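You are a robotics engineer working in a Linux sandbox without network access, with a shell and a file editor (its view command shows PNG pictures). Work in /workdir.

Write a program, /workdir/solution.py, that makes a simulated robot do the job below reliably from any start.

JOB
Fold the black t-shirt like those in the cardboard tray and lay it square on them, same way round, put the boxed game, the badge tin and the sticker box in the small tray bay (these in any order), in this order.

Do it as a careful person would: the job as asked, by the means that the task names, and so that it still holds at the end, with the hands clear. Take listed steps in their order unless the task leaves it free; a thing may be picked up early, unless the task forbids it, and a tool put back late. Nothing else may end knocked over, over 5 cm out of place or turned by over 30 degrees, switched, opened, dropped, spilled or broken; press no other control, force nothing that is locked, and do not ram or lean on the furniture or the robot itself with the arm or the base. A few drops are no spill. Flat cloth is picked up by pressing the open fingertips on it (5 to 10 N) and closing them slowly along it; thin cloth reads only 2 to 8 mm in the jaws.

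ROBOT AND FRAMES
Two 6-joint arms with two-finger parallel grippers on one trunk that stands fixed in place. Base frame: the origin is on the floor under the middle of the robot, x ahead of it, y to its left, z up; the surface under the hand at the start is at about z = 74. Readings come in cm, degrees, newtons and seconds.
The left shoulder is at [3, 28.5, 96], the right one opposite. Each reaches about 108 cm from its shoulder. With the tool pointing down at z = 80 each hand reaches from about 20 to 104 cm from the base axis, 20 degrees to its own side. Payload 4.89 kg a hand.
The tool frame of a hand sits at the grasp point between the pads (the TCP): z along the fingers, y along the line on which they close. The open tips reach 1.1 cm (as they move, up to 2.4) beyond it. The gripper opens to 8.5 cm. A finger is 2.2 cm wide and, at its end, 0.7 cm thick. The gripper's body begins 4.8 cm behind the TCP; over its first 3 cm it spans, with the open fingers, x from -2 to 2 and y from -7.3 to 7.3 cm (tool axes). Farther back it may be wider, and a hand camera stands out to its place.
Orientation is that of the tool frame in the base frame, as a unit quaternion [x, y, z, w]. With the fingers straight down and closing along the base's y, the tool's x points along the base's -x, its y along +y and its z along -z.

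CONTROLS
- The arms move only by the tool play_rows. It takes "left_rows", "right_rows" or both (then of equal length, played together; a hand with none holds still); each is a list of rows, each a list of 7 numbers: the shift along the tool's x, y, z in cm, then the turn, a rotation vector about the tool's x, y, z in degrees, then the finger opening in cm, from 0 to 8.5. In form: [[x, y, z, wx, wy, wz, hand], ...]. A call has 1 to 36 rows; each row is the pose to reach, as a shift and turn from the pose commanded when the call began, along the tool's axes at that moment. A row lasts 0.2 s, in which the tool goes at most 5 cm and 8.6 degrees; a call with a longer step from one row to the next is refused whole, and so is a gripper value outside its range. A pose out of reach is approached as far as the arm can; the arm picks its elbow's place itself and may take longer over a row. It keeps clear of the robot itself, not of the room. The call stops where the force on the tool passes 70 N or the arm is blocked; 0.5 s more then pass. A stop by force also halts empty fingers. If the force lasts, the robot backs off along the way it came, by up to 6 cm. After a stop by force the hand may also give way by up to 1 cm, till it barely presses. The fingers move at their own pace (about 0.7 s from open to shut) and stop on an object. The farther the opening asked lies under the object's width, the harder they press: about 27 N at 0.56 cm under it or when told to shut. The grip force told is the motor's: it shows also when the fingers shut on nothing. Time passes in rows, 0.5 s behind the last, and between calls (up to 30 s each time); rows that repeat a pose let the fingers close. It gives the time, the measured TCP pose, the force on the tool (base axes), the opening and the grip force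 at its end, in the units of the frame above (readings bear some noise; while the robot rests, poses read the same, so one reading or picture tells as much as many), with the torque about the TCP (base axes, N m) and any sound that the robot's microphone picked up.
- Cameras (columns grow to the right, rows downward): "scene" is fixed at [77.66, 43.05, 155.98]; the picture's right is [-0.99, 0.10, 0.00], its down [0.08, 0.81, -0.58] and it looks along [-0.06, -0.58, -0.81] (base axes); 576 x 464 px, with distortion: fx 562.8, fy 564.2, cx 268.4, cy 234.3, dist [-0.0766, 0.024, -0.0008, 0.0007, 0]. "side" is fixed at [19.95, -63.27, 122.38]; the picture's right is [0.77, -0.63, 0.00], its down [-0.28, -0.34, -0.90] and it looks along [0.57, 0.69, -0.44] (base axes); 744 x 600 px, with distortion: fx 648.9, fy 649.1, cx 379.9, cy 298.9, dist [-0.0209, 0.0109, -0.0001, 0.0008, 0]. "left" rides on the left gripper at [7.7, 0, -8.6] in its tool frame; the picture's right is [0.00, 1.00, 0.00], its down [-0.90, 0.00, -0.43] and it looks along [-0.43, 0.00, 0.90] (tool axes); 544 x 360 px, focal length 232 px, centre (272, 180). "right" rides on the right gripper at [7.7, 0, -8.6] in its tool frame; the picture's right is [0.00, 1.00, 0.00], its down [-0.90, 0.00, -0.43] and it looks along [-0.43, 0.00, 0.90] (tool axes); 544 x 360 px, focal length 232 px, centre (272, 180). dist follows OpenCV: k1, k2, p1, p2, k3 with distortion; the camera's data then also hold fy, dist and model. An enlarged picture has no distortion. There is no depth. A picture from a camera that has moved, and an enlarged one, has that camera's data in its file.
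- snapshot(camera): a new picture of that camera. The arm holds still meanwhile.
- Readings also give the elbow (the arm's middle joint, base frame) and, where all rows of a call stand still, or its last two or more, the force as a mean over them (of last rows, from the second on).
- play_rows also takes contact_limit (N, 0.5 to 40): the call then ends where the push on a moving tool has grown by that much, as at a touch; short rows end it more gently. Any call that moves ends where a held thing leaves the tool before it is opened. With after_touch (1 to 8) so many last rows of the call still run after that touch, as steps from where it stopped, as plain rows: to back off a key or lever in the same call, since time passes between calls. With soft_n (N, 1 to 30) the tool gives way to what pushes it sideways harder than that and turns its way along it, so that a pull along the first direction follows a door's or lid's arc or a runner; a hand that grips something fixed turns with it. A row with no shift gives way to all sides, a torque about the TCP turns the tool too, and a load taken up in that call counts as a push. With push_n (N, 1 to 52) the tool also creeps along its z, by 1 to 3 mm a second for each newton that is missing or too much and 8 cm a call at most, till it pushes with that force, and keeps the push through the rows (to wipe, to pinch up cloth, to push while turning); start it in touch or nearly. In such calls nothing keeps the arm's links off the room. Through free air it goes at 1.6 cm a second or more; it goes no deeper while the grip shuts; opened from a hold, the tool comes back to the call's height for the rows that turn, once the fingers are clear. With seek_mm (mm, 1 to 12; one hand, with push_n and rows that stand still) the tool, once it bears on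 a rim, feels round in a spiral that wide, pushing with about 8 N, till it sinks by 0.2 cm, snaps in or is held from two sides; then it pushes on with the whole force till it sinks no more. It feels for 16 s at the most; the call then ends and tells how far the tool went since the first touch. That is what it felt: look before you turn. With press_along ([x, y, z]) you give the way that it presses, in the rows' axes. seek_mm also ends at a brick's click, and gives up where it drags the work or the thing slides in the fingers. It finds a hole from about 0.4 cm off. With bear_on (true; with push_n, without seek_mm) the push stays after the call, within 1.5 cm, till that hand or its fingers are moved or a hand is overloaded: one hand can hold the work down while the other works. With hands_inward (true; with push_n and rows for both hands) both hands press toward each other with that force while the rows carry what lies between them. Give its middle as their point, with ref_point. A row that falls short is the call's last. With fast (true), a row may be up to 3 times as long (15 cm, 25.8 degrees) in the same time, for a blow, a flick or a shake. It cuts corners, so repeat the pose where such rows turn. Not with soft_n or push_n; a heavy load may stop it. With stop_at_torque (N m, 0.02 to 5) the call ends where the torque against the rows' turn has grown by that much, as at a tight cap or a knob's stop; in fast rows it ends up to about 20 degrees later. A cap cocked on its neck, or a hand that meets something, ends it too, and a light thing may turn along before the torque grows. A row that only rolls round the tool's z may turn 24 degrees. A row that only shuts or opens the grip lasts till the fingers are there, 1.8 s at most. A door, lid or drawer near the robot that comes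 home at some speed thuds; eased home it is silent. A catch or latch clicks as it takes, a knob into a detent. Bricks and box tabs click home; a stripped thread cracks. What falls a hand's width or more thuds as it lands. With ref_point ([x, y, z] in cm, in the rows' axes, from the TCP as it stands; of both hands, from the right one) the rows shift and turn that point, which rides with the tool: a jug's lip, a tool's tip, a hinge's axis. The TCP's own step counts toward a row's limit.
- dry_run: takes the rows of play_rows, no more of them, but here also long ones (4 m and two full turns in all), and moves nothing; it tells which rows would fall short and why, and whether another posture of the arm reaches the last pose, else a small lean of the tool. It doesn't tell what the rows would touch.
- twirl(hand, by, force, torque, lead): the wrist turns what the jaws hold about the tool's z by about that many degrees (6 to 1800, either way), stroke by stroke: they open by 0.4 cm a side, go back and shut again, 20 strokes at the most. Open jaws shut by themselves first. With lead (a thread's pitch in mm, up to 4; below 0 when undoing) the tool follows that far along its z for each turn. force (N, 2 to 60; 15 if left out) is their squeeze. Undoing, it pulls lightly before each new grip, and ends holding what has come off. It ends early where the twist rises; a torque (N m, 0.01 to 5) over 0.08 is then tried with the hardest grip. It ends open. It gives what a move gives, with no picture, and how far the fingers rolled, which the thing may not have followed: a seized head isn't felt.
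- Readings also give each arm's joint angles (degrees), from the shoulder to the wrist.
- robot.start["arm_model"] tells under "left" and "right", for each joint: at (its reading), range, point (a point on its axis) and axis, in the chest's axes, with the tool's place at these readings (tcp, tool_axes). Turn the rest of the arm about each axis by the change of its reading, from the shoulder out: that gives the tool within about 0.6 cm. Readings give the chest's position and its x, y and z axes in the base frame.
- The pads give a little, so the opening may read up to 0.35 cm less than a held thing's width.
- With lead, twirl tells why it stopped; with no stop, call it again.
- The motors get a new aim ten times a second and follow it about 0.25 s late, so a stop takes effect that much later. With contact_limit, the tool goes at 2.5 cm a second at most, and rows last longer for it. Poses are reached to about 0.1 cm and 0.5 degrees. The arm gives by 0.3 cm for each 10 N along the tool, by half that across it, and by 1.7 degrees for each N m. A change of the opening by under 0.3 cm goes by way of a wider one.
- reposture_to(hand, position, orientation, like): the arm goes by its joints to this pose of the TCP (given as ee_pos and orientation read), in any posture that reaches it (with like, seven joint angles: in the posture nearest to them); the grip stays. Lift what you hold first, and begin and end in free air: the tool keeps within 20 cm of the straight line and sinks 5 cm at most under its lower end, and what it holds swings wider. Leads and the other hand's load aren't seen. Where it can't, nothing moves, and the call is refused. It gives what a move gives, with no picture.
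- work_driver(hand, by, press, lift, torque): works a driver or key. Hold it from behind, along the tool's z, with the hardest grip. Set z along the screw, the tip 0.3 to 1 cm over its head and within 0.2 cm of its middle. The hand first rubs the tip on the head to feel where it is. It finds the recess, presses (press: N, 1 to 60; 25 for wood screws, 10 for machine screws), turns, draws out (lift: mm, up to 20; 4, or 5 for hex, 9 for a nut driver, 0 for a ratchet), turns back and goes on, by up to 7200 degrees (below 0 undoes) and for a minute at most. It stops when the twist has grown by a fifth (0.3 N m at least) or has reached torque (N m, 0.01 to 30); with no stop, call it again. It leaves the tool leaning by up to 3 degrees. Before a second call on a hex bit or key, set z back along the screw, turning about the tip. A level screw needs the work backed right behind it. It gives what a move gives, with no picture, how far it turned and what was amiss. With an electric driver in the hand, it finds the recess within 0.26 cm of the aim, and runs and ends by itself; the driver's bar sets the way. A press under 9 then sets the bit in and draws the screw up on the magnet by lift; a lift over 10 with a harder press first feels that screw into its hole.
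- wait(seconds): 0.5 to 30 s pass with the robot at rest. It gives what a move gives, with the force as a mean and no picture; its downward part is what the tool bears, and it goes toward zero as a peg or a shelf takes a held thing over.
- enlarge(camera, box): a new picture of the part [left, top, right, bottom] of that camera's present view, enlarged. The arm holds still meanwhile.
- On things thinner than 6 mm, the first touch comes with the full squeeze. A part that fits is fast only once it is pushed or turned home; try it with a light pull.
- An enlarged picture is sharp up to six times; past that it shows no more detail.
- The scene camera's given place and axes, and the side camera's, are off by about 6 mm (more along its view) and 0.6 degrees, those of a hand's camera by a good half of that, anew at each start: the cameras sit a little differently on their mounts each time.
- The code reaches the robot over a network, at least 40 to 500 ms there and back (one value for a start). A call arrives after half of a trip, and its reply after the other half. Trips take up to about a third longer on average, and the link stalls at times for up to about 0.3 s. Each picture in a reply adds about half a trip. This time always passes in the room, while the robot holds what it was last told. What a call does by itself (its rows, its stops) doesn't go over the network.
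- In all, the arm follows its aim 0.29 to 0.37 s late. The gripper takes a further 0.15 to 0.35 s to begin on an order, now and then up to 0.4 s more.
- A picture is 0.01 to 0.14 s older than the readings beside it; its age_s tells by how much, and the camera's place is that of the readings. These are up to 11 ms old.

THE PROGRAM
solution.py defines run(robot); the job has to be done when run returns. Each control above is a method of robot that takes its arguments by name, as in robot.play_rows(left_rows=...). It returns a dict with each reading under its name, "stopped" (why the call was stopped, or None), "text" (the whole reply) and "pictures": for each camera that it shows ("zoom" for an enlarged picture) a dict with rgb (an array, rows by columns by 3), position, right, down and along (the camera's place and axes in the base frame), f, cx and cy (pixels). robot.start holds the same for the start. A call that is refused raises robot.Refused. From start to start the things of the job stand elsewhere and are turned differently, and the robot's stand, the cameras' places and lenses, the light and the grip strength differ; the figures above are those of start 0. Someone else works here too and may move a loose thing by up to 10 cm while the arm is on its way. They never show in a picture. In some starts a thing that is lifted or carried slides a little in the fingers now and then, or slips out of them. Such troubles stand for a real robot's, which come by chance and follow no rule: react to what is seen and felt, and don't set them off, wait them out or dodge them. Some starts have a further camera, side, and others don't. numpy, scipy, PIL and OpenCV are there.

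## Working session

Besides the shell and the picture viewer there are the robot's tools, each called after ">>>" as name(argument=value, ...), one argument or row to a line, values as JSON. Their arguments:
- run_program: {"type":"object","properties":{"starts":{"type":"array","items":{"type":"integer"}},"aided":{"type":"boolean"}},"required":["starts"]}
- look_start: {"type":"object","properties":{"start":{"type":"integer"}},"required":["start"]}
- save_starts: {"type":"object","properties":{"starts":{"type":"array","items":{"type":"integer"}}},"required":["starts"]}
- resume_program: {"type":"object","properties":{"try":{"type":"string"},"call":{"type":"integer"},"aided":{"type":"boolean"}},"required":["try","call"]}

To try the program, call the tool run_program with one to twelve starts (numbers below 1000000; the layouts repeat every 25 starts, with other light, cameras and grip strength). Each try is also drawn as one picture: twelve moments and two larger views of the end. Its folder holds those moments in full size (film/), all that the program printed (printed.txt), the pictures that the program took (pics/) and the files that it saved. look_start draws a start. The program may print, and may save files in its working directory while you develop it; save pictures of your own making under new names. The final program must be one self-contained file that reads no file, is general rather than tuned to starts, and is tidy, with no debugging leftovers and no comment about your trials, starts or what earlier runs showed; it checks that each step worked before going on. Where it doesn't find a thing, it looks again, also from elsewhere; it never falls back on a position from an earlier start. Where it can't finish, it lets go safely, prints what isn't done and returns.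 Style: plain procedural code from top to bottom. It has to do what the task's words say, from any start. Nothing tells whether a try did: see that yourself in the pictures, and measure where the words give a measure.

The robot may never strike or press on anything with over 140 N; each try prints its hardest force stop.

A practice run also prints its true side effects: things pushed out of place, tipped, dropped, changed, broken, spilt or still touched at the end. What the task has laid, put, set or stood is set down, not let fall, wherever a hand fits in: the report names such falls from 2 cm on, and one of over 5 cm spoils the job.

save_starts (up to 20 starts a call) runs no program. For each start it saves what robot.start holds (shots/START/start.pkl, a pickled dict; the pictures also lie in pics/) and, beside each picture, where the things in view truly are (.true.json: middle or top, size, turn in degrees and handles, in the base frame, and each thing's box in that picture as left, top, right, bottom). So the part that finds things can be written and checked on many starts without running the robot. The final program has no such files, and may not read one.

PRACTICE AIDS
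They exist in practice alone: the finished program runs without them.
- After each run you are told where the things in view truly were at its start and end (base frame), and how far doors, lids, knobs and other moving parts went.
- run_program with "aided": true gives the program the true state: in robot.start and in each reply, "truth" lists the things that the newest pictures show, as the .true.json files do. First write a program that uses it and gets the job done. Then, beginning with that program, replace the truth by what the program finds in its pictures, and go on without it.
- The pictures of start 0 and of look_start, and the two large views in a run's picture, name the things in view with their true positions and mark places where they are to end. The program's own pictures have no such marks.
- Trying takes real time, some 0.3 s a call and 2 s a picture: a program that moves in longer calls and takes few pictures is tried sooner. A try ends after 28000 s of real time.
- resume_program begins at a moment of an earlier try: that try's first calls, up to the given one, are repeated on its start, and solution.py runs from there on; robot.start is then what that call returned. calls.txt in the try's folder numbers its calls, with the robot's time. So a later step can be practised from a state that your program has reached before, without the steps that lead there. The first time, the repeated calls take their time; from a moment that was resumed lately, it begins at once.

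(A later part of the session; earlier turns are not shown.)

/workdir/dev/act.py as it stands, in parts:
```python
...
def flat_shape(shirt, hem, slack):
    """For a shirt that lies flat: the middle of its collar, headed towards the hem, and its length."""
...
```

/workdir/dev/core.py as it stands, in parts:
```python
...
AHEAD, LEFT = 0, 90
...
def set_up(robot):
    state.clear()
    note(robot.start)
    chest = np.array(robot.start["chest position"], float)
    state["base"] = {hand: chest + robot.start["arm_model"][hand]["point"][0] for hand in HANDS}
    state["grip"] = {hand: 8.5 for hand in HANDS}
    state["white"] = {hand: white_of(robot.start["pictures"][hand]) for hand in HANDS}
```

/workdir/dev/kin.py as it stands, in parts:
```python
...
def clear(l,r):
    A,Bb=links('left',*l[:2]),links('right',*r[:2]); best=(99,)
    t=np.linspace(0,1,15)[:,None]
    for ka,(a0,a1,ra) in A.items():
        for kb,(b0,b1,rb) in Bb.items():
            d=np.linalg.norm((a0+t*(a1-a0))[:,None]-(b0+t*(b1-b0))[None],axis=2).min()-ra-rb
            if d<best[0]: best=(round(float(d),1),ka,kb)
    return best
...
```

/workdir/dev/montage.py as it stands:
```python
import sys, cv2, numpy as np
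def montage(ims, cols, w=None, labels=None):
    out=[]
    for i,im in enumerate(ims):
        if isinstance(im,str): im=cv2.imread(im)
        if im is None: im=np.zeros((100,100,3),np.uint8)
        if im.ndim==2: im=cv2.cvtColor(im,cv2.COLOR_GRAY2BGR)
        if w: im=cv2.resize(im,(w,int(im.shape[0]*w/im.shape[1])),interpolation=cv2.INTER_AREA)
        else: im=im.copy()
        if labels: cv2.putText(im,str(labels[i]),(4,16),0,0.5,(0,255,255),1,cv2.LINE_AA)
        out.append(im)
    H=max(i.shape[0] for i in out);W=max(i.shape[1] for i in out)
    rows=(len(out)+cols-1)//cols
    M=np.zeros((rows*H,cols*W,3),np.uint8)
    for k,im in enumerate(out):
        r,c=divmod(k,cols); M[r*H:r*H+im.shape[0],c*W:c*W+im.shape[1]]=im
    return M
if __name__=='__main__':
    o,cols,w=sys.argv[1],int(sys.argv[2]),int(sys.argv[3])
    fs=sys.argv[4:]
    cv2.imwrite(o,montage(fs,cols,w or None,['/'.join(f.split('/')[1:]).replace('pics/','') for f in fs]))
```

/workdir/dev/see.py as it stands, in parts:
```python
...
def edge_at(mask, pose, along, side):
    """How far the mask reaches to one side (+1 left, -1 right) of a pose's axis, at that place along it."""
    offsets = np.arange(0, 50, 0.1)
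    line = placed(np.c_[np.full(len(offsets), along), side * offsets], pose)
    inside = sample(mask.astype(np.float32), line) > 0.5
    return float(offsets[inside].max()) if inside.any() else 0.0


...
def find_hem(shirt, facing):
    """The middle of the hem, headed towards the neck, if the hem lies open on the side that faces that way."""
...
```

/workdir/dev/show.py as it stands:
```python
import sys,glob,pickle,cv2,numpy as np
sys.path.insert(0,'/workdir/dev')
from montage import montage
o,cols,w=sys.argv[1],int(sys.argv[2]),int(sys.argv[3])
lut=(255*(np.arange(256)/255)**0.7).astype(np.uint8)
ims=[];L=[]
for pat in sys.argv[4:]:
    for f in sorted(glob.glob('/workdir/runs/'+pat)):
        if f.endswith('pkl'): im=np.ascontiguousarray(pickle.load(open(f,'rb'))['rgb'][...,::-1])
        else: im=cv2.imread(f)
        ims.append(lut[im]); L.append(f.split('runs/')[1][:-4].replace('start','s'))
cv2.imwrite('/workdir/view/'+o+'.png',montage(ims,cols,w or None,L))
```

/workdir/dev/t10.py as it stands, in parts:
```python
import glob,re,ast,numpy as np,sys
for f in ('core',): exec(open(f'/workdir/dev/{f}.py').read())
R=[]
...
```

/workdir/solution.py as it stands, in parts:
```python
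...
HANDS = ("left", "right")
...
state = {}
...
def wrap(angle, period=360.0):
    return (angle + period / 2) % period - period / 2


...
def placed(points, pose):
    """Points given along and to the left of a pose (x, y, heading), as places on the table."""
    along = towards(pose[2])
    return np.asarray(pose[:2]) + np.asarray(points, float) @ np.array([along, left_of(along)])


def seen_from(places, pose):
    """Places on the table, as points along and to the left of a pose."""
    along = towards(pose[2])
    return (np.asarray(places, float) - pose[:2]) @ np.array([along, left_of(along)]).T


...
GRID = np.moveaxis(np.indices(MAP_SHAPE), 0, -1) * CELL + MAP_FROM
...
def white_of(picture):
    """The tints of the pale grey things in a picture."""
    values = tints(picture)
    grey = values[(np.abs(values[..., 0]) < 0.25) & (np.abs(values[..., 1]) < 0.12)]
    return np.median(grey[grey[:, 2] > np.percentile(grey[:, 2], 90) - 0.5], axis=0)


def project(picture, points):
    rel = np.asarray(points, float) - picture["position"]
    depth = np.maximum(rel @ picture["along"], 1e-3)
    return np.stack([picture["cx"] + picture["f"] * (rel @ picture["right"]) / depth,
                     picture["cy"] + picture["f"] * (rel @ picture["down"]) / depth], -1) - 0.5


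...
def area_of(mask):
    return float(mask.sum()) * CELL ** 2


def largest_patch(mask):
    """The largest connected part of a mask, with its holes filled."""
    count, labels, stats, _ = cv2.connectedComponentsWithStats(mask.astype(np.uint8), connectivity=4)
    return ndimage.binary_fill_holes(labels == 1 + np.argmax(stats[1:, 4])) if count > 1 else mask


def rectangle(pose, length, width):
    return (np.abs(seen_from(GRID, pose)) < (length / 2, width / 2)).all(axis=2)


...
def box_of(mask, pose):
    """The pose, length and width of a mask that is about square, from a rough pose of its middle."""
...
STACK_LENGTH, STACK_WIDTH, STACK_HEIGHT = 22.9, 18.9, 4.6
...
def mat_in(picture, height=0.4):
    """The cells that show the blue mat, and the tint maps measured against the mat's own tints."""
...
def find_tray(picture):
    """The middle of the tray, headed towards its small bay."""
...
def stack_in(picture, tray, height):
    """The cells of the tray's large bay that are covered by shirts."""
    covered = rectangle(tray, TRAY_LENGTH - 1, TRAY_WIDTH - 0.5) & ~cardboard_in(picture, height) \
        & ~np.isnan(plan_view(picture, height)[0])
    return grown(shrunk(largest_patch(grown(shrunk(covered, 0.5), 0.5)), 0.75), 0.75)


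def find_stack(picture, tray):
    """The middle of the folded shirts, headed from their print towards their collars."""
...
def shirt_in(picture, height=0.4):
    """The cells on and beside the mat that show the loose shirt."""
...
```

View /workdir/view/a.png

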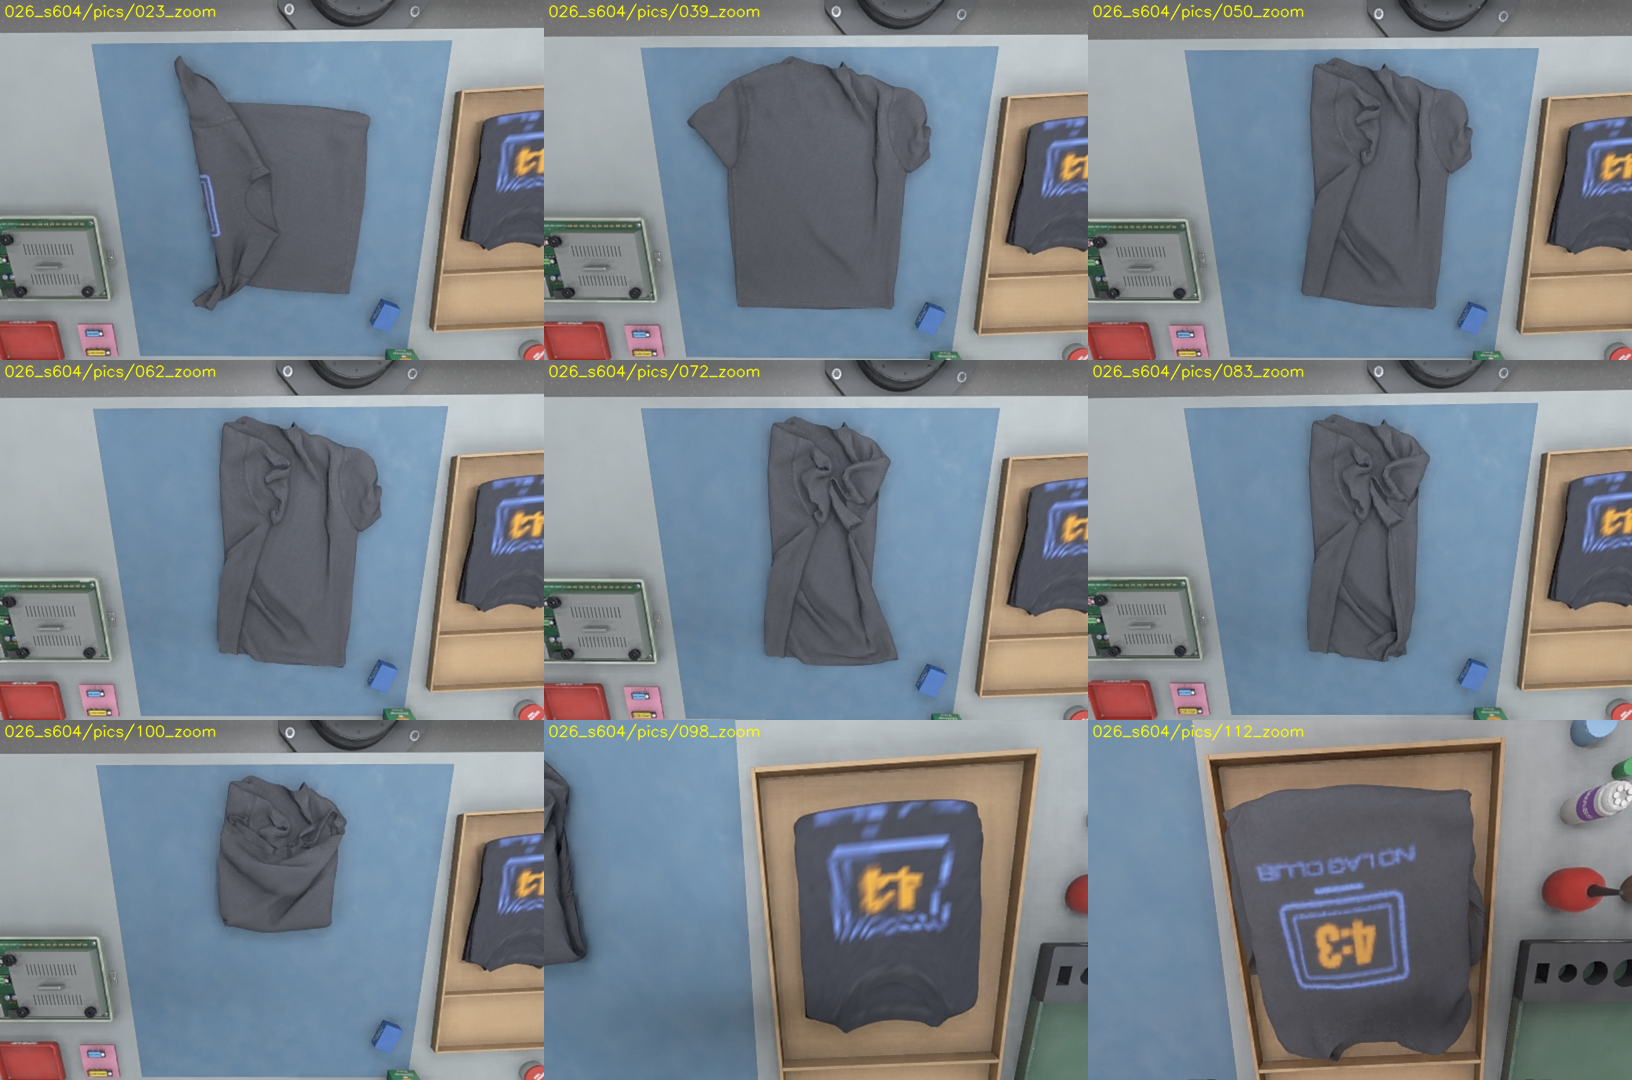

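```bash
cd /workdir && cat > dev/fin.py <<'E'
# fin.py run : rectified before/after views of the stack, with measures, from the pics of a final build
import sys,glob,json,cv2,numpy as np,os
sys.path.insert(0,'/workdir/dev')
from montage import montage
exec(open('/workdir/solution.py').read())
lut=(255*(np.arange(256)/255)**0.6).astype(np.uint8)
def load(f):
    p=json.load(open(f[:-4]+'.json')); p={k:(np.array(v) if isinstance(v,list) else v) for k,v in p.items()}
    p['rgb']=np.ascontiguousarray(cv2.imread(f)[...,::-1]); return p
def rect(p,pose,z,r=18,w=330,box=None):
    u=np.linspace(r,-r,w); A,B=np.meshgrid(u,u,indexing='ij'); P=placed(np.dstack([A,B]),pose)
    px=project(p,np.dstack([P,np.full(A.shape,74+z)])).astype(np.float32)
    im=np.ascontiguousarray(lut[cv2.remap(np.ascontiguousarray(p['rgb'][...,::-1]),px,None,cv2.INTER_CUBIC)])
    if box:
        k=w/2/r; cv2.rectangle(im,(int(w/2-box[1]/2*k),int(w/2-box[0]/2*k)),(int(w/2+box[1]/2*k),int(w/2+box[0]/2*k)),(0,255,0),1)
    return im
ims=[];L=[];ims2=[];L2=[]
for d in sorted(sum((glob.glob(f'/workdir/runs/{r}*') for r in sys.argv[1:]),[])):
    fs=[f for f in sorted(glob.glob(d+'/pics/*.png')) if '/000_' not in f]
    kind=[os.path.basename(f)[4:-4] for f in fs]
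    i=max(k for k in range(len(fs)-2) if kind[k]=='left' and kind[k+1]=='right')
    white={h:white_of(load(d+f'/pics/000_{h}.png')) for h in HANDS}
    state.clear()
    tray=find_tray(dict(load(fs[i-3]),white=white['left'])); state['tray']=tray
    sp=dict(load(fs[i-2]),white=white['right']); stack=find_stack(sp,tray)
    ep=dict(load(fs[i+2]),white=white['left'])
    pile=stack_in(ep,tray,STACK_HEIGHT+0.4); pose,l,w=box_of(pile,stack)
    beyond=pile&~rectangle(stack,STACK_LENGTH+3,STACK_WIDTH+3)
    mp=dict(load(fs[0]),white=white['right']); state['mat']=np.percentile(GRID[largest_patch(mat_in(mp)[0])],[0.4,99.6],axis=0)
    pp=dict(load(fs[i-1]),white=white['right']); s=shirt_in(pp); pk=box_of(s,np.append(GRID[s].mean(0),0))
    print(d[-12:],'packet %.1f x %.1f a%.0f'%(pk[1],pk[2],area_of(s)),'| end %.1f x %.1f a%.0f'%(l,w,area_of(pile)),'off',seen_from(pose[:2],stack).round(1),'turn %.0f'%wrap(pose[2]-stack[2]),'beyond %.0f'%area_of(beyond))
    ims.append(rect(ep,stack,6.0,box=(22.9,18.9)));L.append(d[-12:])
    j=max(k for k in range(i) if kind[k]=='left' and kind[k+1]=='right')
    qp=dict(load(fs[j-1]),white=white['right']); q=shirt_in(qp)
    ims2+= [rect(qp,np.append(GRID[q].mean(0),0),0.4,r=24,w=300),rect(pp,np.append(pk[0][:2],0),0.4,w=300),rect(ep,stack,6.0,w=300,box=(22.9,18.9))];L2+=[d[-12:],'','']
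cv2.imwrite('/workdir/view/out.png',montage(ims,4,None,L))
cv2.imwrite('/workdir/view/out2.png',montage(ims2,6,None,L2))
E
python dev/fin.py 026; cat runs/026*/printed.txt
```

```text
026_start601 packet 21.3 x 16.4 a340 | end 22.7 x 18.5 a406 off [0.1 0.7] turn 1 beyond 0
026_start604 packet 23.3 x 19.6 a426 | end 25.3 x 22.2 a513 off [0.4 0.3] turn 4 beyond 10
026_start606 packet 21.2 x 17.5 a355 | end 22.0 x 19.6 a409 off [-0.3  0.3] turn 0 beyond 0
026_start608 packet 21.3 x 17.7 a362 | end 21.6 x 19.4 a398 off [-0.4  0.3] turn -2 beyond 0
026_start609 packet 20.4 x 17.9 a360 | end 21.7 x 19.0 a401 off [ 0.3 -0.2] turn 2 beyond 0
026_start610 packet 21.5 x 18.2 a380 | end 22.9 x 19.5 a420 off [0.7 0.3] turn 2 beyond 0
026_start611 packet 21.4 x 17.9 a362 | end 23.0 x 19.0 a412 off [0.5 1.4] turn 2 beyond 5
026_start614 packet 20.2 x 17.9 a350 | end 21.9 x 18.9 a389 off [-0.1  0.1] turn 2 beyond 0
026_start617 packet 21.6 x 18.0 a377 | end 22.9 x 19.5 a427 off [ 0.3 -0.2] turn 2 beyond 0
026_start620 packet 21.8 x 18.1 a385 | end 22.0 x 18.7 a386 off [-0.6  0.9] turn 6 beyond 2
026_start622 packet 22.4 x 18.2 a386 | end 23.5 x 20.1 a442 off [ 0.8 -0.3] turn -2 beyond 0
026_start623 packet 22.8 x 19.0 a408 | end 23.9 x 20.4 a461 off [ 0.4 -0.2] turn 1 beyond 1
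Beginning the t-shirt again: a side would not stay folded
```

View /workdir/view/out2.png

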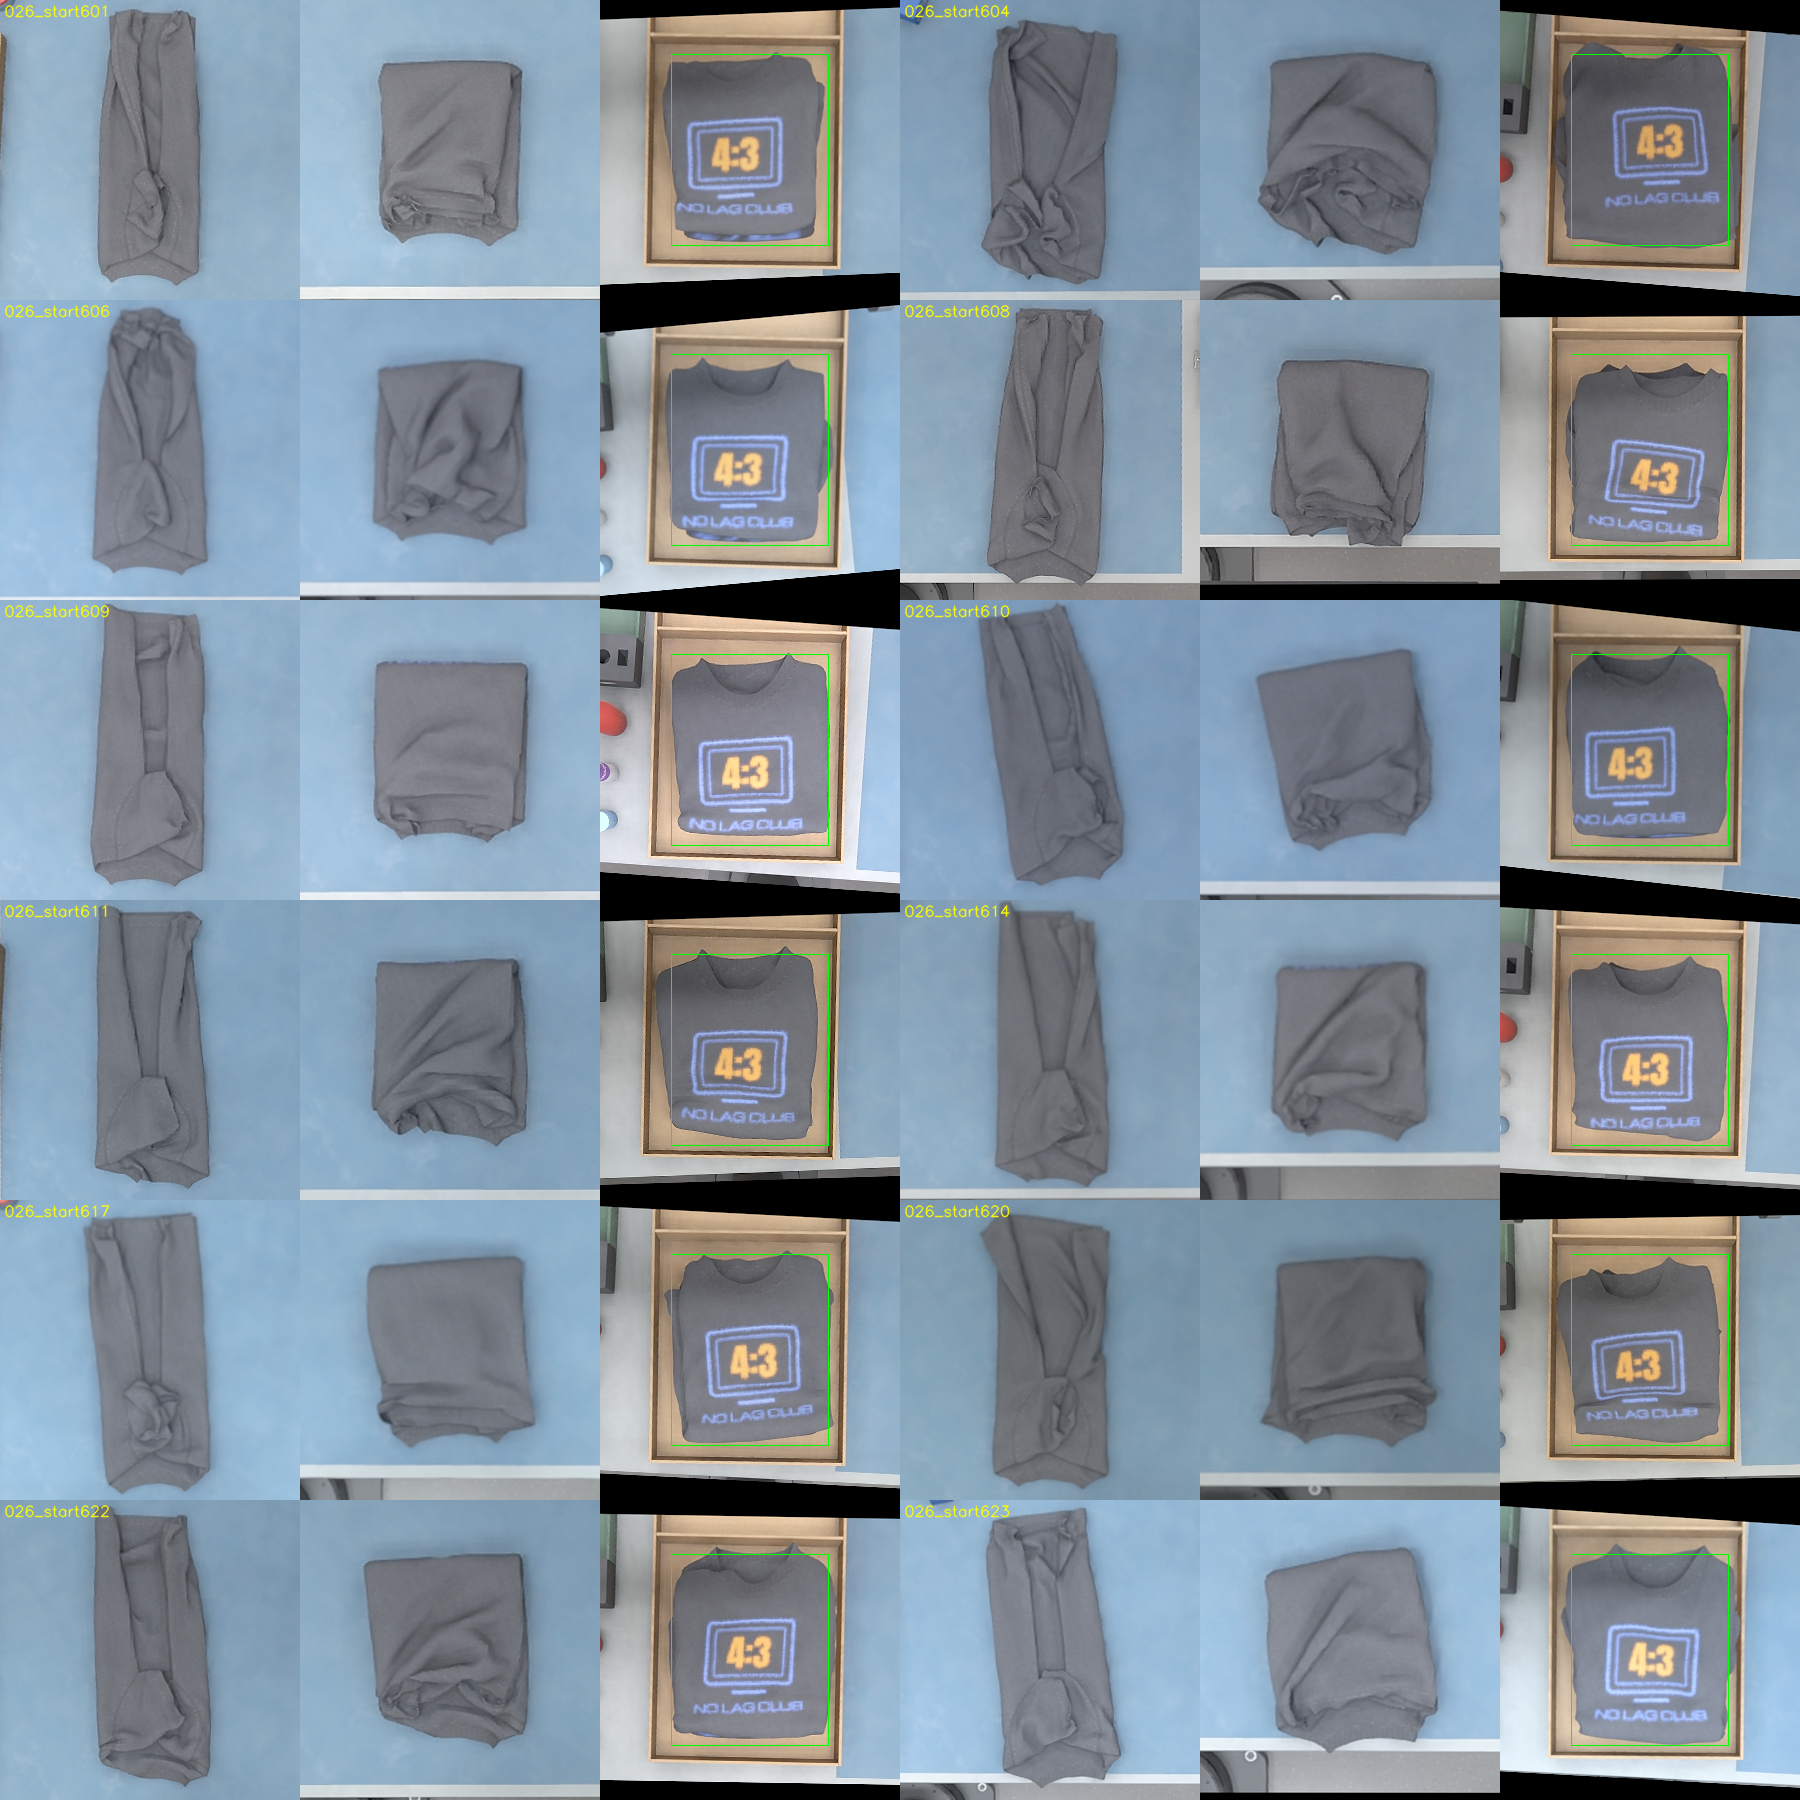

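```bash
cd /workdir && cat > dev/fin2.py <<'E'
import sys,glob,json,cv2,numpy as np,os,re
sys.path.insert(0,'/workdir/dev')
from montage import montage
for f in ('core','see','act'): exec(open(f'/workdir/dev/{f}.py').read())
out=[]
def log(*a): out.append(a)
def dbg_true(*a): return None
src=open('/workdir/dev/fin.py').read(); exec(src[src.index('lut='):src.index('ims=[]')])
ims=[];L=[]
for d in sorted(sum((glob.glob(f'/workdir/runs/{r}*') for r in sys.argv[1:]),[])):
    fs=[f for f in sorted(glob.glob(d+'/pics/*zoom.png'))]
    white={h:white_of(load(d+f'/pics/000_{h}.png')) for h in HANDS}
    state.clear(); state['tray']=find_tray(dict(load(fs[1]),white=white['left']))
    if state['tray'] is None: del state['tray']; state['tray']=find_tray(dict(load(fs[2]),white=white['left']))
    mp=dict(load(fs[0]),white=white['right']); state['mat']=np.percentile(GRID[largest_patch(mat_in(mp)[0])],[0.4,99.6],axis=0)
    last=0
    for f in fs[2:]:
        p=dict(load(f),white=white['right'])
        if p['position'][2]<140: continue
        s=shirt_in(p)
        if s is None or area_of(s)<1230: continue
        hem=find_hem(s,AHEAD)
        if hem is None: continue
        out.clear(); sh=flat_shape(s,hem,0); o=out[-1]; ax=o[1]
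        print(d[-3:],f[-12:-9],bool(sh),'len %.1f miss %.2f narrow %.1f area %.0f tw %.1f'%o[2:], [[round(edge_at(s,ax,a,sd),1) for a in (6,11,22,30,40)] for sd in (-1,1)])
        ims.append(rect(p,np.append(GRID[s].mean(0),0),0.4,r=27,w=380));L.append(d[-3:]+f[-13:-9])
cv2.imwrite('/workdir/view/out.png',montage(ims,5,None,L))
E
python dev/fin2.py 026; for d in runs/02[34]_*; do echo $d; grep -hE '^(flat|packet|end) ' $d/log.txt | cut -c1-150 | head -4; done
```

```text
601 040 True len 43.3 miss 0.13 narrow 15.4 area 1374 tw 0.2 [[17.3, 19.8, 15.6, 15.5, 15.7], [17.0, 19.6, 16.0, 15.9, 16.0]]
604 039 True len 42.9 miss 0.34 narrow 15.1 area 1324 tw -4.4 [[16.7, 20.7, 16.1, 15.9, 15.4], [16.5, 18.3, 15.1, 15.3, 15.3]]
606 040 True len 42.8 miss 0.19 narrow 15.5 area 1360 tw 0.3 [[17.5, 19.4, 15.7, 15.6, 15.5], [17.1, 19.8, 16.3, 15.9, 16.0]]
606 190 True len 41.8 miss 0.14 narrow 15.1 area 1350 tw -2.3 [[17.4, 24.3, 15.6, 15.7, 15.8], [16.2, 19.9, 15.8, 15.7, 14.7]]
608 039 True len 43.7 miss 0.39 narrow 15.5 area 1422 tw 0.1 [[17.6, 21.9, 15.8, 15.8, 15.7], [17.8, 19.5, 16.1, 16.1, 15.7]]
609 038 True len 43.7 miss 0.16 narrow 14.8 area 1380 tw 1.4 [[15.3, 19.4, 15.1, 15.0, 15.0], [16.7, 23.8, 16.1, 15.4, 15.1]]
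610 038 True len 44.1 miss 0.29 narrow 14.8 area 1381 tw 0.7 [[15.4, 18.6, 14.9, 15.1, 15.3], [15.6, 24.2, 15.9, 15.8, 15.3]]
611 039 True len 44.1 miss 0.39 narrow 15.4 area 1424 tw -1.6 [[17.3, 20.3, 15.4, 15.3, 15.8], [16.7, 22.6, 16.0, 16.3, 15.6]]
614 041 True len 43.8 miss 0.18 narrow 15.0 area 1396 tw -0.9 [[16.5, 19.1, 15.3, 15.3, 15.0], [15.3, 23.6, 16.1, 15.6, 15.4]]
617 041 True len 43.6 miss 0.14 narrow 15.5 area 1377 tw -1.0 [[16.8, 20.4, 15.5, 15.5, 15.6], [15.7, 19.6, 15.9, 15.7, 15.6]]
620 038 True len 43.6 miss 0.18 narrow 15.7 area 1438 tw 1.0 [[17.0, 24.0, 15.9, 15.9, 15.9], [16.9, 21.4, 16.3, 16.3, 16.2]]
622 040 True len 43.0 miss 0.39 narrow 14.0 area 1341 tw -0.7 [[16.4, 19.5, 14.1, 14.7, 14.4], [16.9, 22.9, 16.1, 15.7, 15.2]]
623 038 True len 43.6 miss 0.38 narrow 14.1 area 1361 tw -2.3 [[14.3, 22.4, 15.5, 15.4, 15.0], [15.3, 21.5, 15.1, 14.9, 15.1]]
runs/023_start401
flat [25.42, -33.68, 1.75] 43.3 0.22 15.4 1399.69 -1.8
packet [37.71, -32.87, 4.58] 22.84 17.7 388.06
runs/023_start404
flat [33.16, -25.43, 0.59] 43.77 0.18 15.5 1402.44 0.68
packet [45.58, -24.93, 4.17] 21.86 18.6 386.56
end [52.43, 19.52, 4.48] [52.38, 19.3, 8.01] 22.3 19.91 1.19 97.25 [-3.41, -0.43]
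runs/023_start405
flat [26.7, -35.38, 1.42] 43.08 0.18 15.4 1389.94 -0.03
packet [38.51, -36.06, 2.68] 21.68 17.68 368.62
end [36.94, 9.59, 3.09] [36.86, 10.72, 7.04] 22.54 19.82 7.5 91.62 [-3.0, 2.44]
runs/023_start406
flat [26.78, -39.34, -1.75] 42.12 0.19 14.6 1310.5 1.4
packet [38.79, -40.13, -3.2] 20.96 16.88 340.69
flat [23.09, -37.53, -2.54] 43.22 0.25 15.4 1351.69 -0.86
packet [35.45, -37.7, -3.58] 21.36 18.85 384.75
runs/023_start408
flat [20.23, -42.92, -0.05] 43.28 0.39 15.2 1369.56 -0.37
packet [32.04, -43.81, -0.87] 21.44 18.82 382.5
end [36.1, 5.17, 0.35] [35.97, 6.32, 1.17] 22.3 20.19 8.25 89.06 [-3.45, 2.47]
runs/023_start409
flat [26.48, -34.88, 4.13] 43.45 0.16 14.9 1359.44 -4.24
packet [38.64, -34.49, 8.15] 22.14 18.87 395.81
flat [27.35, -33.45, 1.75] 42.21 0.26 15.5 1377.19 -0.15
packet [39.6, -33.49, 1.3] 22.88 18.38 403.19
runs/023_start410
flat [24.81, -44.06, 7.9] 43.4 0.34 13.1 1288.94 0.76
flat [23.89, -41.34, 5.55] 43.82 0.32 13.8 1286.38 -3.39
packet [35.53, -39.34, 6.72] 21.66 20.06 415.69
runs/023_start411
flat [25.31, -37.82, 4.85] 43.28 0.2 15.3 1352.62 -1.05
packet [37.28, -36.8, 5.02] 21.44 16.62 345.0
flat [26.22, -39.91, 5.93] 41.68 0.18 14.2 1292.25 -0.04
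packet [38.19, -38.94, 6.82] 23.06 17.95 399.38
runs/023_start414
flat [22.92, -37.13, -1.94] 43.92 0.23 15.0 1361.75 -0.63
packet [34.46, -37.66, -3.86] 20.94 19.05 373.69
end [37.65, 8.94, 3.53] [36.84, 9.28, 4.5] 21.44 19.89 0.81 88.06 [-4.87, 1.18]
runs/023_start417
flat [22.97, -41.43, 4.55] 43.4 0.22 14.3 1319.25 -1.28
packet [34.88, -41.34, 6.43] 22.12 17.95 382.12
end [36.84, 1.74, 3.08] [37.23, 1.84, 3.08] 22.28 20.48 0.38 91.0 [-2.23, 1.13]
runs/023_start422
flat [30.25, -26.68, -0.59] 43.02 0.43 15.1 1321.0 -6.63
packet [42.45, -25.63, 0.9] 23.16 18.02 383.69
end [43.58, 12.48, 1.19] [44.44, 12.45, 4.56] 24.96 20.64 4.0 86.81 [-2.87, -1.12]
runs/023_start423
flat [26.78, -47.98, 10.11] 43.43 0.3 14.8 1333.94 0.97
packet [38.74, -45.27, 9.76] 21.38 18.35 376.0
end [43.29, -2.61, 3.9] [44.09, -3.31, 3.98] 22.98 20.18 1.88 96.69 [-2.71, 0.05]
runs/024_start500
flat [30.22, -39.73, 6.87] 41.64 0.13 14.1 1290.88 2.24
packet [42.16, -37.88, 8.54] 23.12 17.35 391.38
end [43.2, -0.88, 3.19] [43.44, -0.79, 5.1] 24.74 20.85 1.62 99.75 [-2.41, -0.37]
runs/024_start502
flat [22.18, -42.11, 3.35] 43.64 0.42 15.2 1369.56 -1.64
packet [33.85, -40.68, 5.97] 20.82 18.7 375.19
flat [23.53, -42.66, 3.62] 41.39 0.24 14.0 1214.75 -1.53
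flat [23.7, -41.99, 2.32] 41.89 0.26 14.7 1273.81 -1.56
runs/024_start503
flat [26.15, -30.93, -0.28] 43.18 0.2 15.3 1340.12 -0.26
packet [38.14, -30.58, -1.18] 22.0 16.92 360.94
flat [27.01, -34.23, 3.43] 42.87 0.43 14.8 1305.88 -1.18
packet [38.63, -33.07, 6.38] 21.84 19.23 392.19
runs/024_start507
flat [26.19, -40.95, 3.12] 43.38 0.58 14.2 1336.19 -1.97
flat [25.2, -43.52, 6.07] 43.24 0.26 15.3 1340.75 -2.31
packet [37.35, -42.85, 8.28] 22.4 18.64 400.56
end [43.57, -3.74, -8.52] [43.43, -3.83, -3.84] 23.4 20.36 0.19 93.75 [-3.19, 1.2]
runs/024_start512
flat [36.49, -22.58, 0.21] 43.15 0.17 15.3 1343.94 -1.9
packet [48.95, -22.6, 0.47] 23.22 18.65 410.12
end [49.45, 16.34, -3.16] [49.92, 15.74, 0.95] 24.56 21.68 8.88 103.75 [-0.54, -0.46]
runs/024_start513
flat [29.28, -31.7, 1.68] 42.94 0.14 15.5 1343.31 0.57
packet [41.53, -32.16, 5.66] 21.3 18.97 384.12
end [42.05, 6.25, 1.47] [41.74, 6.59, 4.66] 21.64 19.63 1.75 98.19 [-3.48, 0.82]
runs/024_start515
flat [25.06, -39.41, 3.25] 41.94 0.13 15.6 1342.75 -3.67
packet [37.05, -38.79, -2.12] 22.1 18.45 385.81
end [37.64, -6.09, -0.6] [37.13, -5.45, -2.77] 22.44 18.92 0.0 88.25 [-3.34, 1.06]
runs/024_start516
flat [28.33, -35.91, 5.84] 42.73 0.21 15.3 1337.44 0.23
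packet [40.41, -35.35, 7.16] 23.32 18.28 408.88
end [44.93, 5.48, 11.46] [45.06, 6.56, 17.21] 23.52 19.12 3.31 90.38 [-1.48, 2.0]
runs/024_start518
flat [28.88, -33.72, -1.67] 39.48 0.45 12.5 1182.5 3.51
flat [26.34, -32.8, -0.2] 42.42 0.16 15.5 1320.31 -2.22
packet [38.41, -33.37, 1.32] 22.26 18.6 398.62
end [41.25, 4.18, -0.79] [41.69, 4.26, -1.03] 23.04 19.67 0.0 97.62 [-2.44, 0.24]
runs/024_start519
flat [27.21, -43.97, 7.16] 42.74 0.13 15.5 1361.12 -0.83
packet [39.99, -42.98, 7.81] 22.86 17.44 380.56
flat [29.79, -39.57, 2.1] 40.69 0.3 13.5 1239.81 -3.0
flat [27.33, -44.67, 6.69] 43.38 0.28 14.6 1291.38 1.0
runs/024_start521
flat [32.71, -26.15, -1.83] 42.9 0.16 15.3 1347.88 0.53
packet [45.03, -27.37, -3.12] 23.3 18.02 407.94
end [48.31, 20.38, 2.03] [48.56, 20.77, 4.66] 24.1 19.31 1.12 98.06 [-1.99, 1.72]
runs/024_start524
flat [29.19, -36.93, 5.77] 43.07 0.2 15.7 1367.62 -0.66
packet [42.11, -36.08, 7.14] 23.66 17.85 405.56
end [44.47, 0.46, 6.67] [45.16, -0.13, 9.97] 23.96 20.86 4.0 99.94 [-0.65, -0.41]
```

View /workdir/view/out.png

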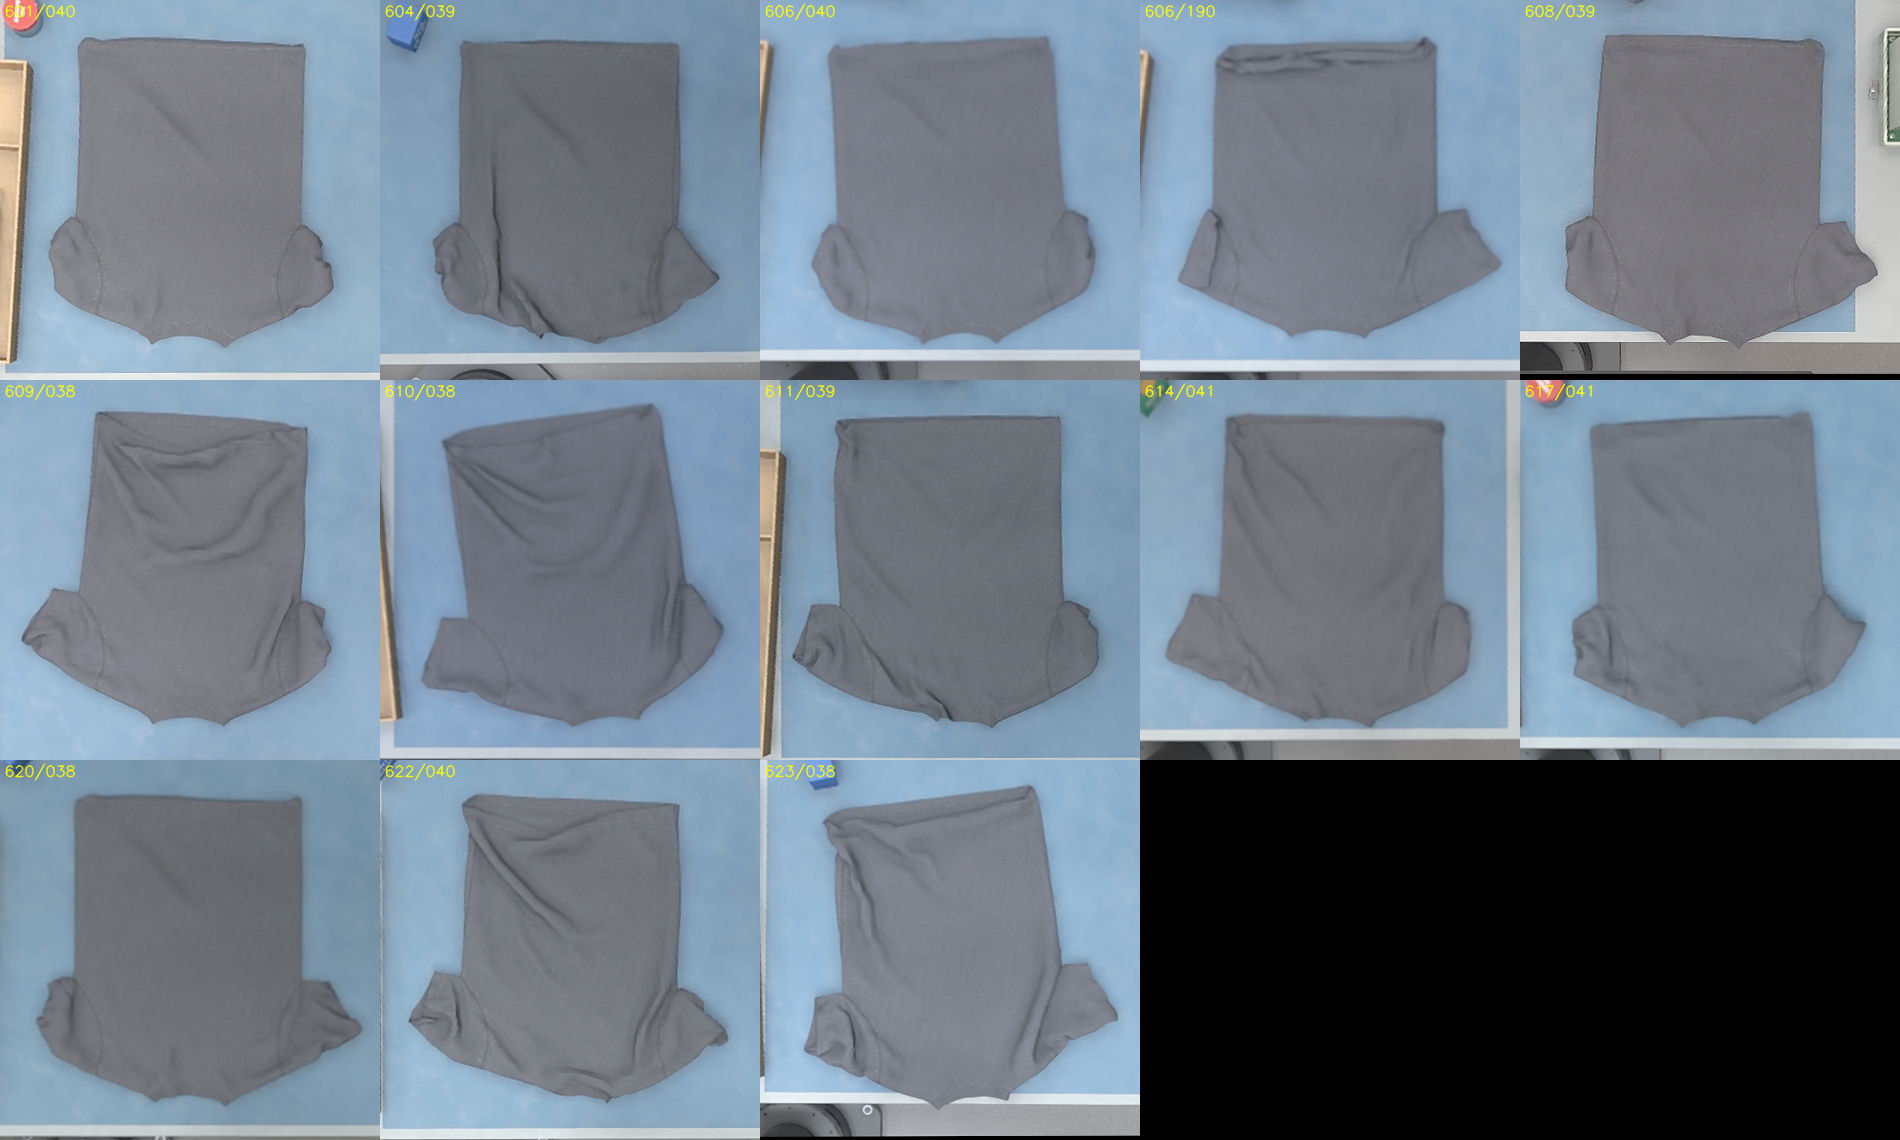

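```bash
cd /workdir && ls runs/026_start606/pics | grep png | tr '\n' ' ' && python dev/show.py a 5 380 '026_start606/pics/0[4-9]?_zoom.png' '026_start606/pics/1[0-9]?_zoom.png'
```

```text
000_left.png 000_right.png 000_scene.png 000_side.png 002_zoom.png 004_zoom.png 007_zoom.png 010_left.png 011_right.png 025_zoom.png 027_left.png 028_right.png 040_zoom.png 043_right.png 051_zoom.png 053_right.png 061_zoom.png 063_right.png 072_zoom.png 075_right.png 084_zoom.png 087_zoom.png 093_left.png 094_right.png 098_zoom.png 103_left.png 104_right.png 115_zoom.png 119_left.png 120_right.png 124_zoom.png 127_left.png 128_right.png 133_zoom.png 136_left.png 137_right.png 149_zoom.png 152_left.png 153_right.png 163_zoom.png 166_left.png 167_right.png 178_zoom.png 180_left.png 181_right.png 190_zoom.png 193_right.png 200_zoom.png 202_right.png 210_zoom.png 212_right.png 219_zoom.png 221_right.png 229_zoom.png 231_left.png 232_right.png 237_zoom.png 239_left.png 240_right.png 248_zoom.png 250_zoom.png 253_zoom.png 255_left.png 256_right.png 263_zoom.png 266_zoom.png 268_zoom.png 270_zoom.png 272_right.png 284_zoom.png 286_zoom.png 288_zoom.png 290_right.png 302_zoom.png 304_zoom.png 306_zoom.png 308_left.png 320_zoom.png 322_zoom.png 
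```

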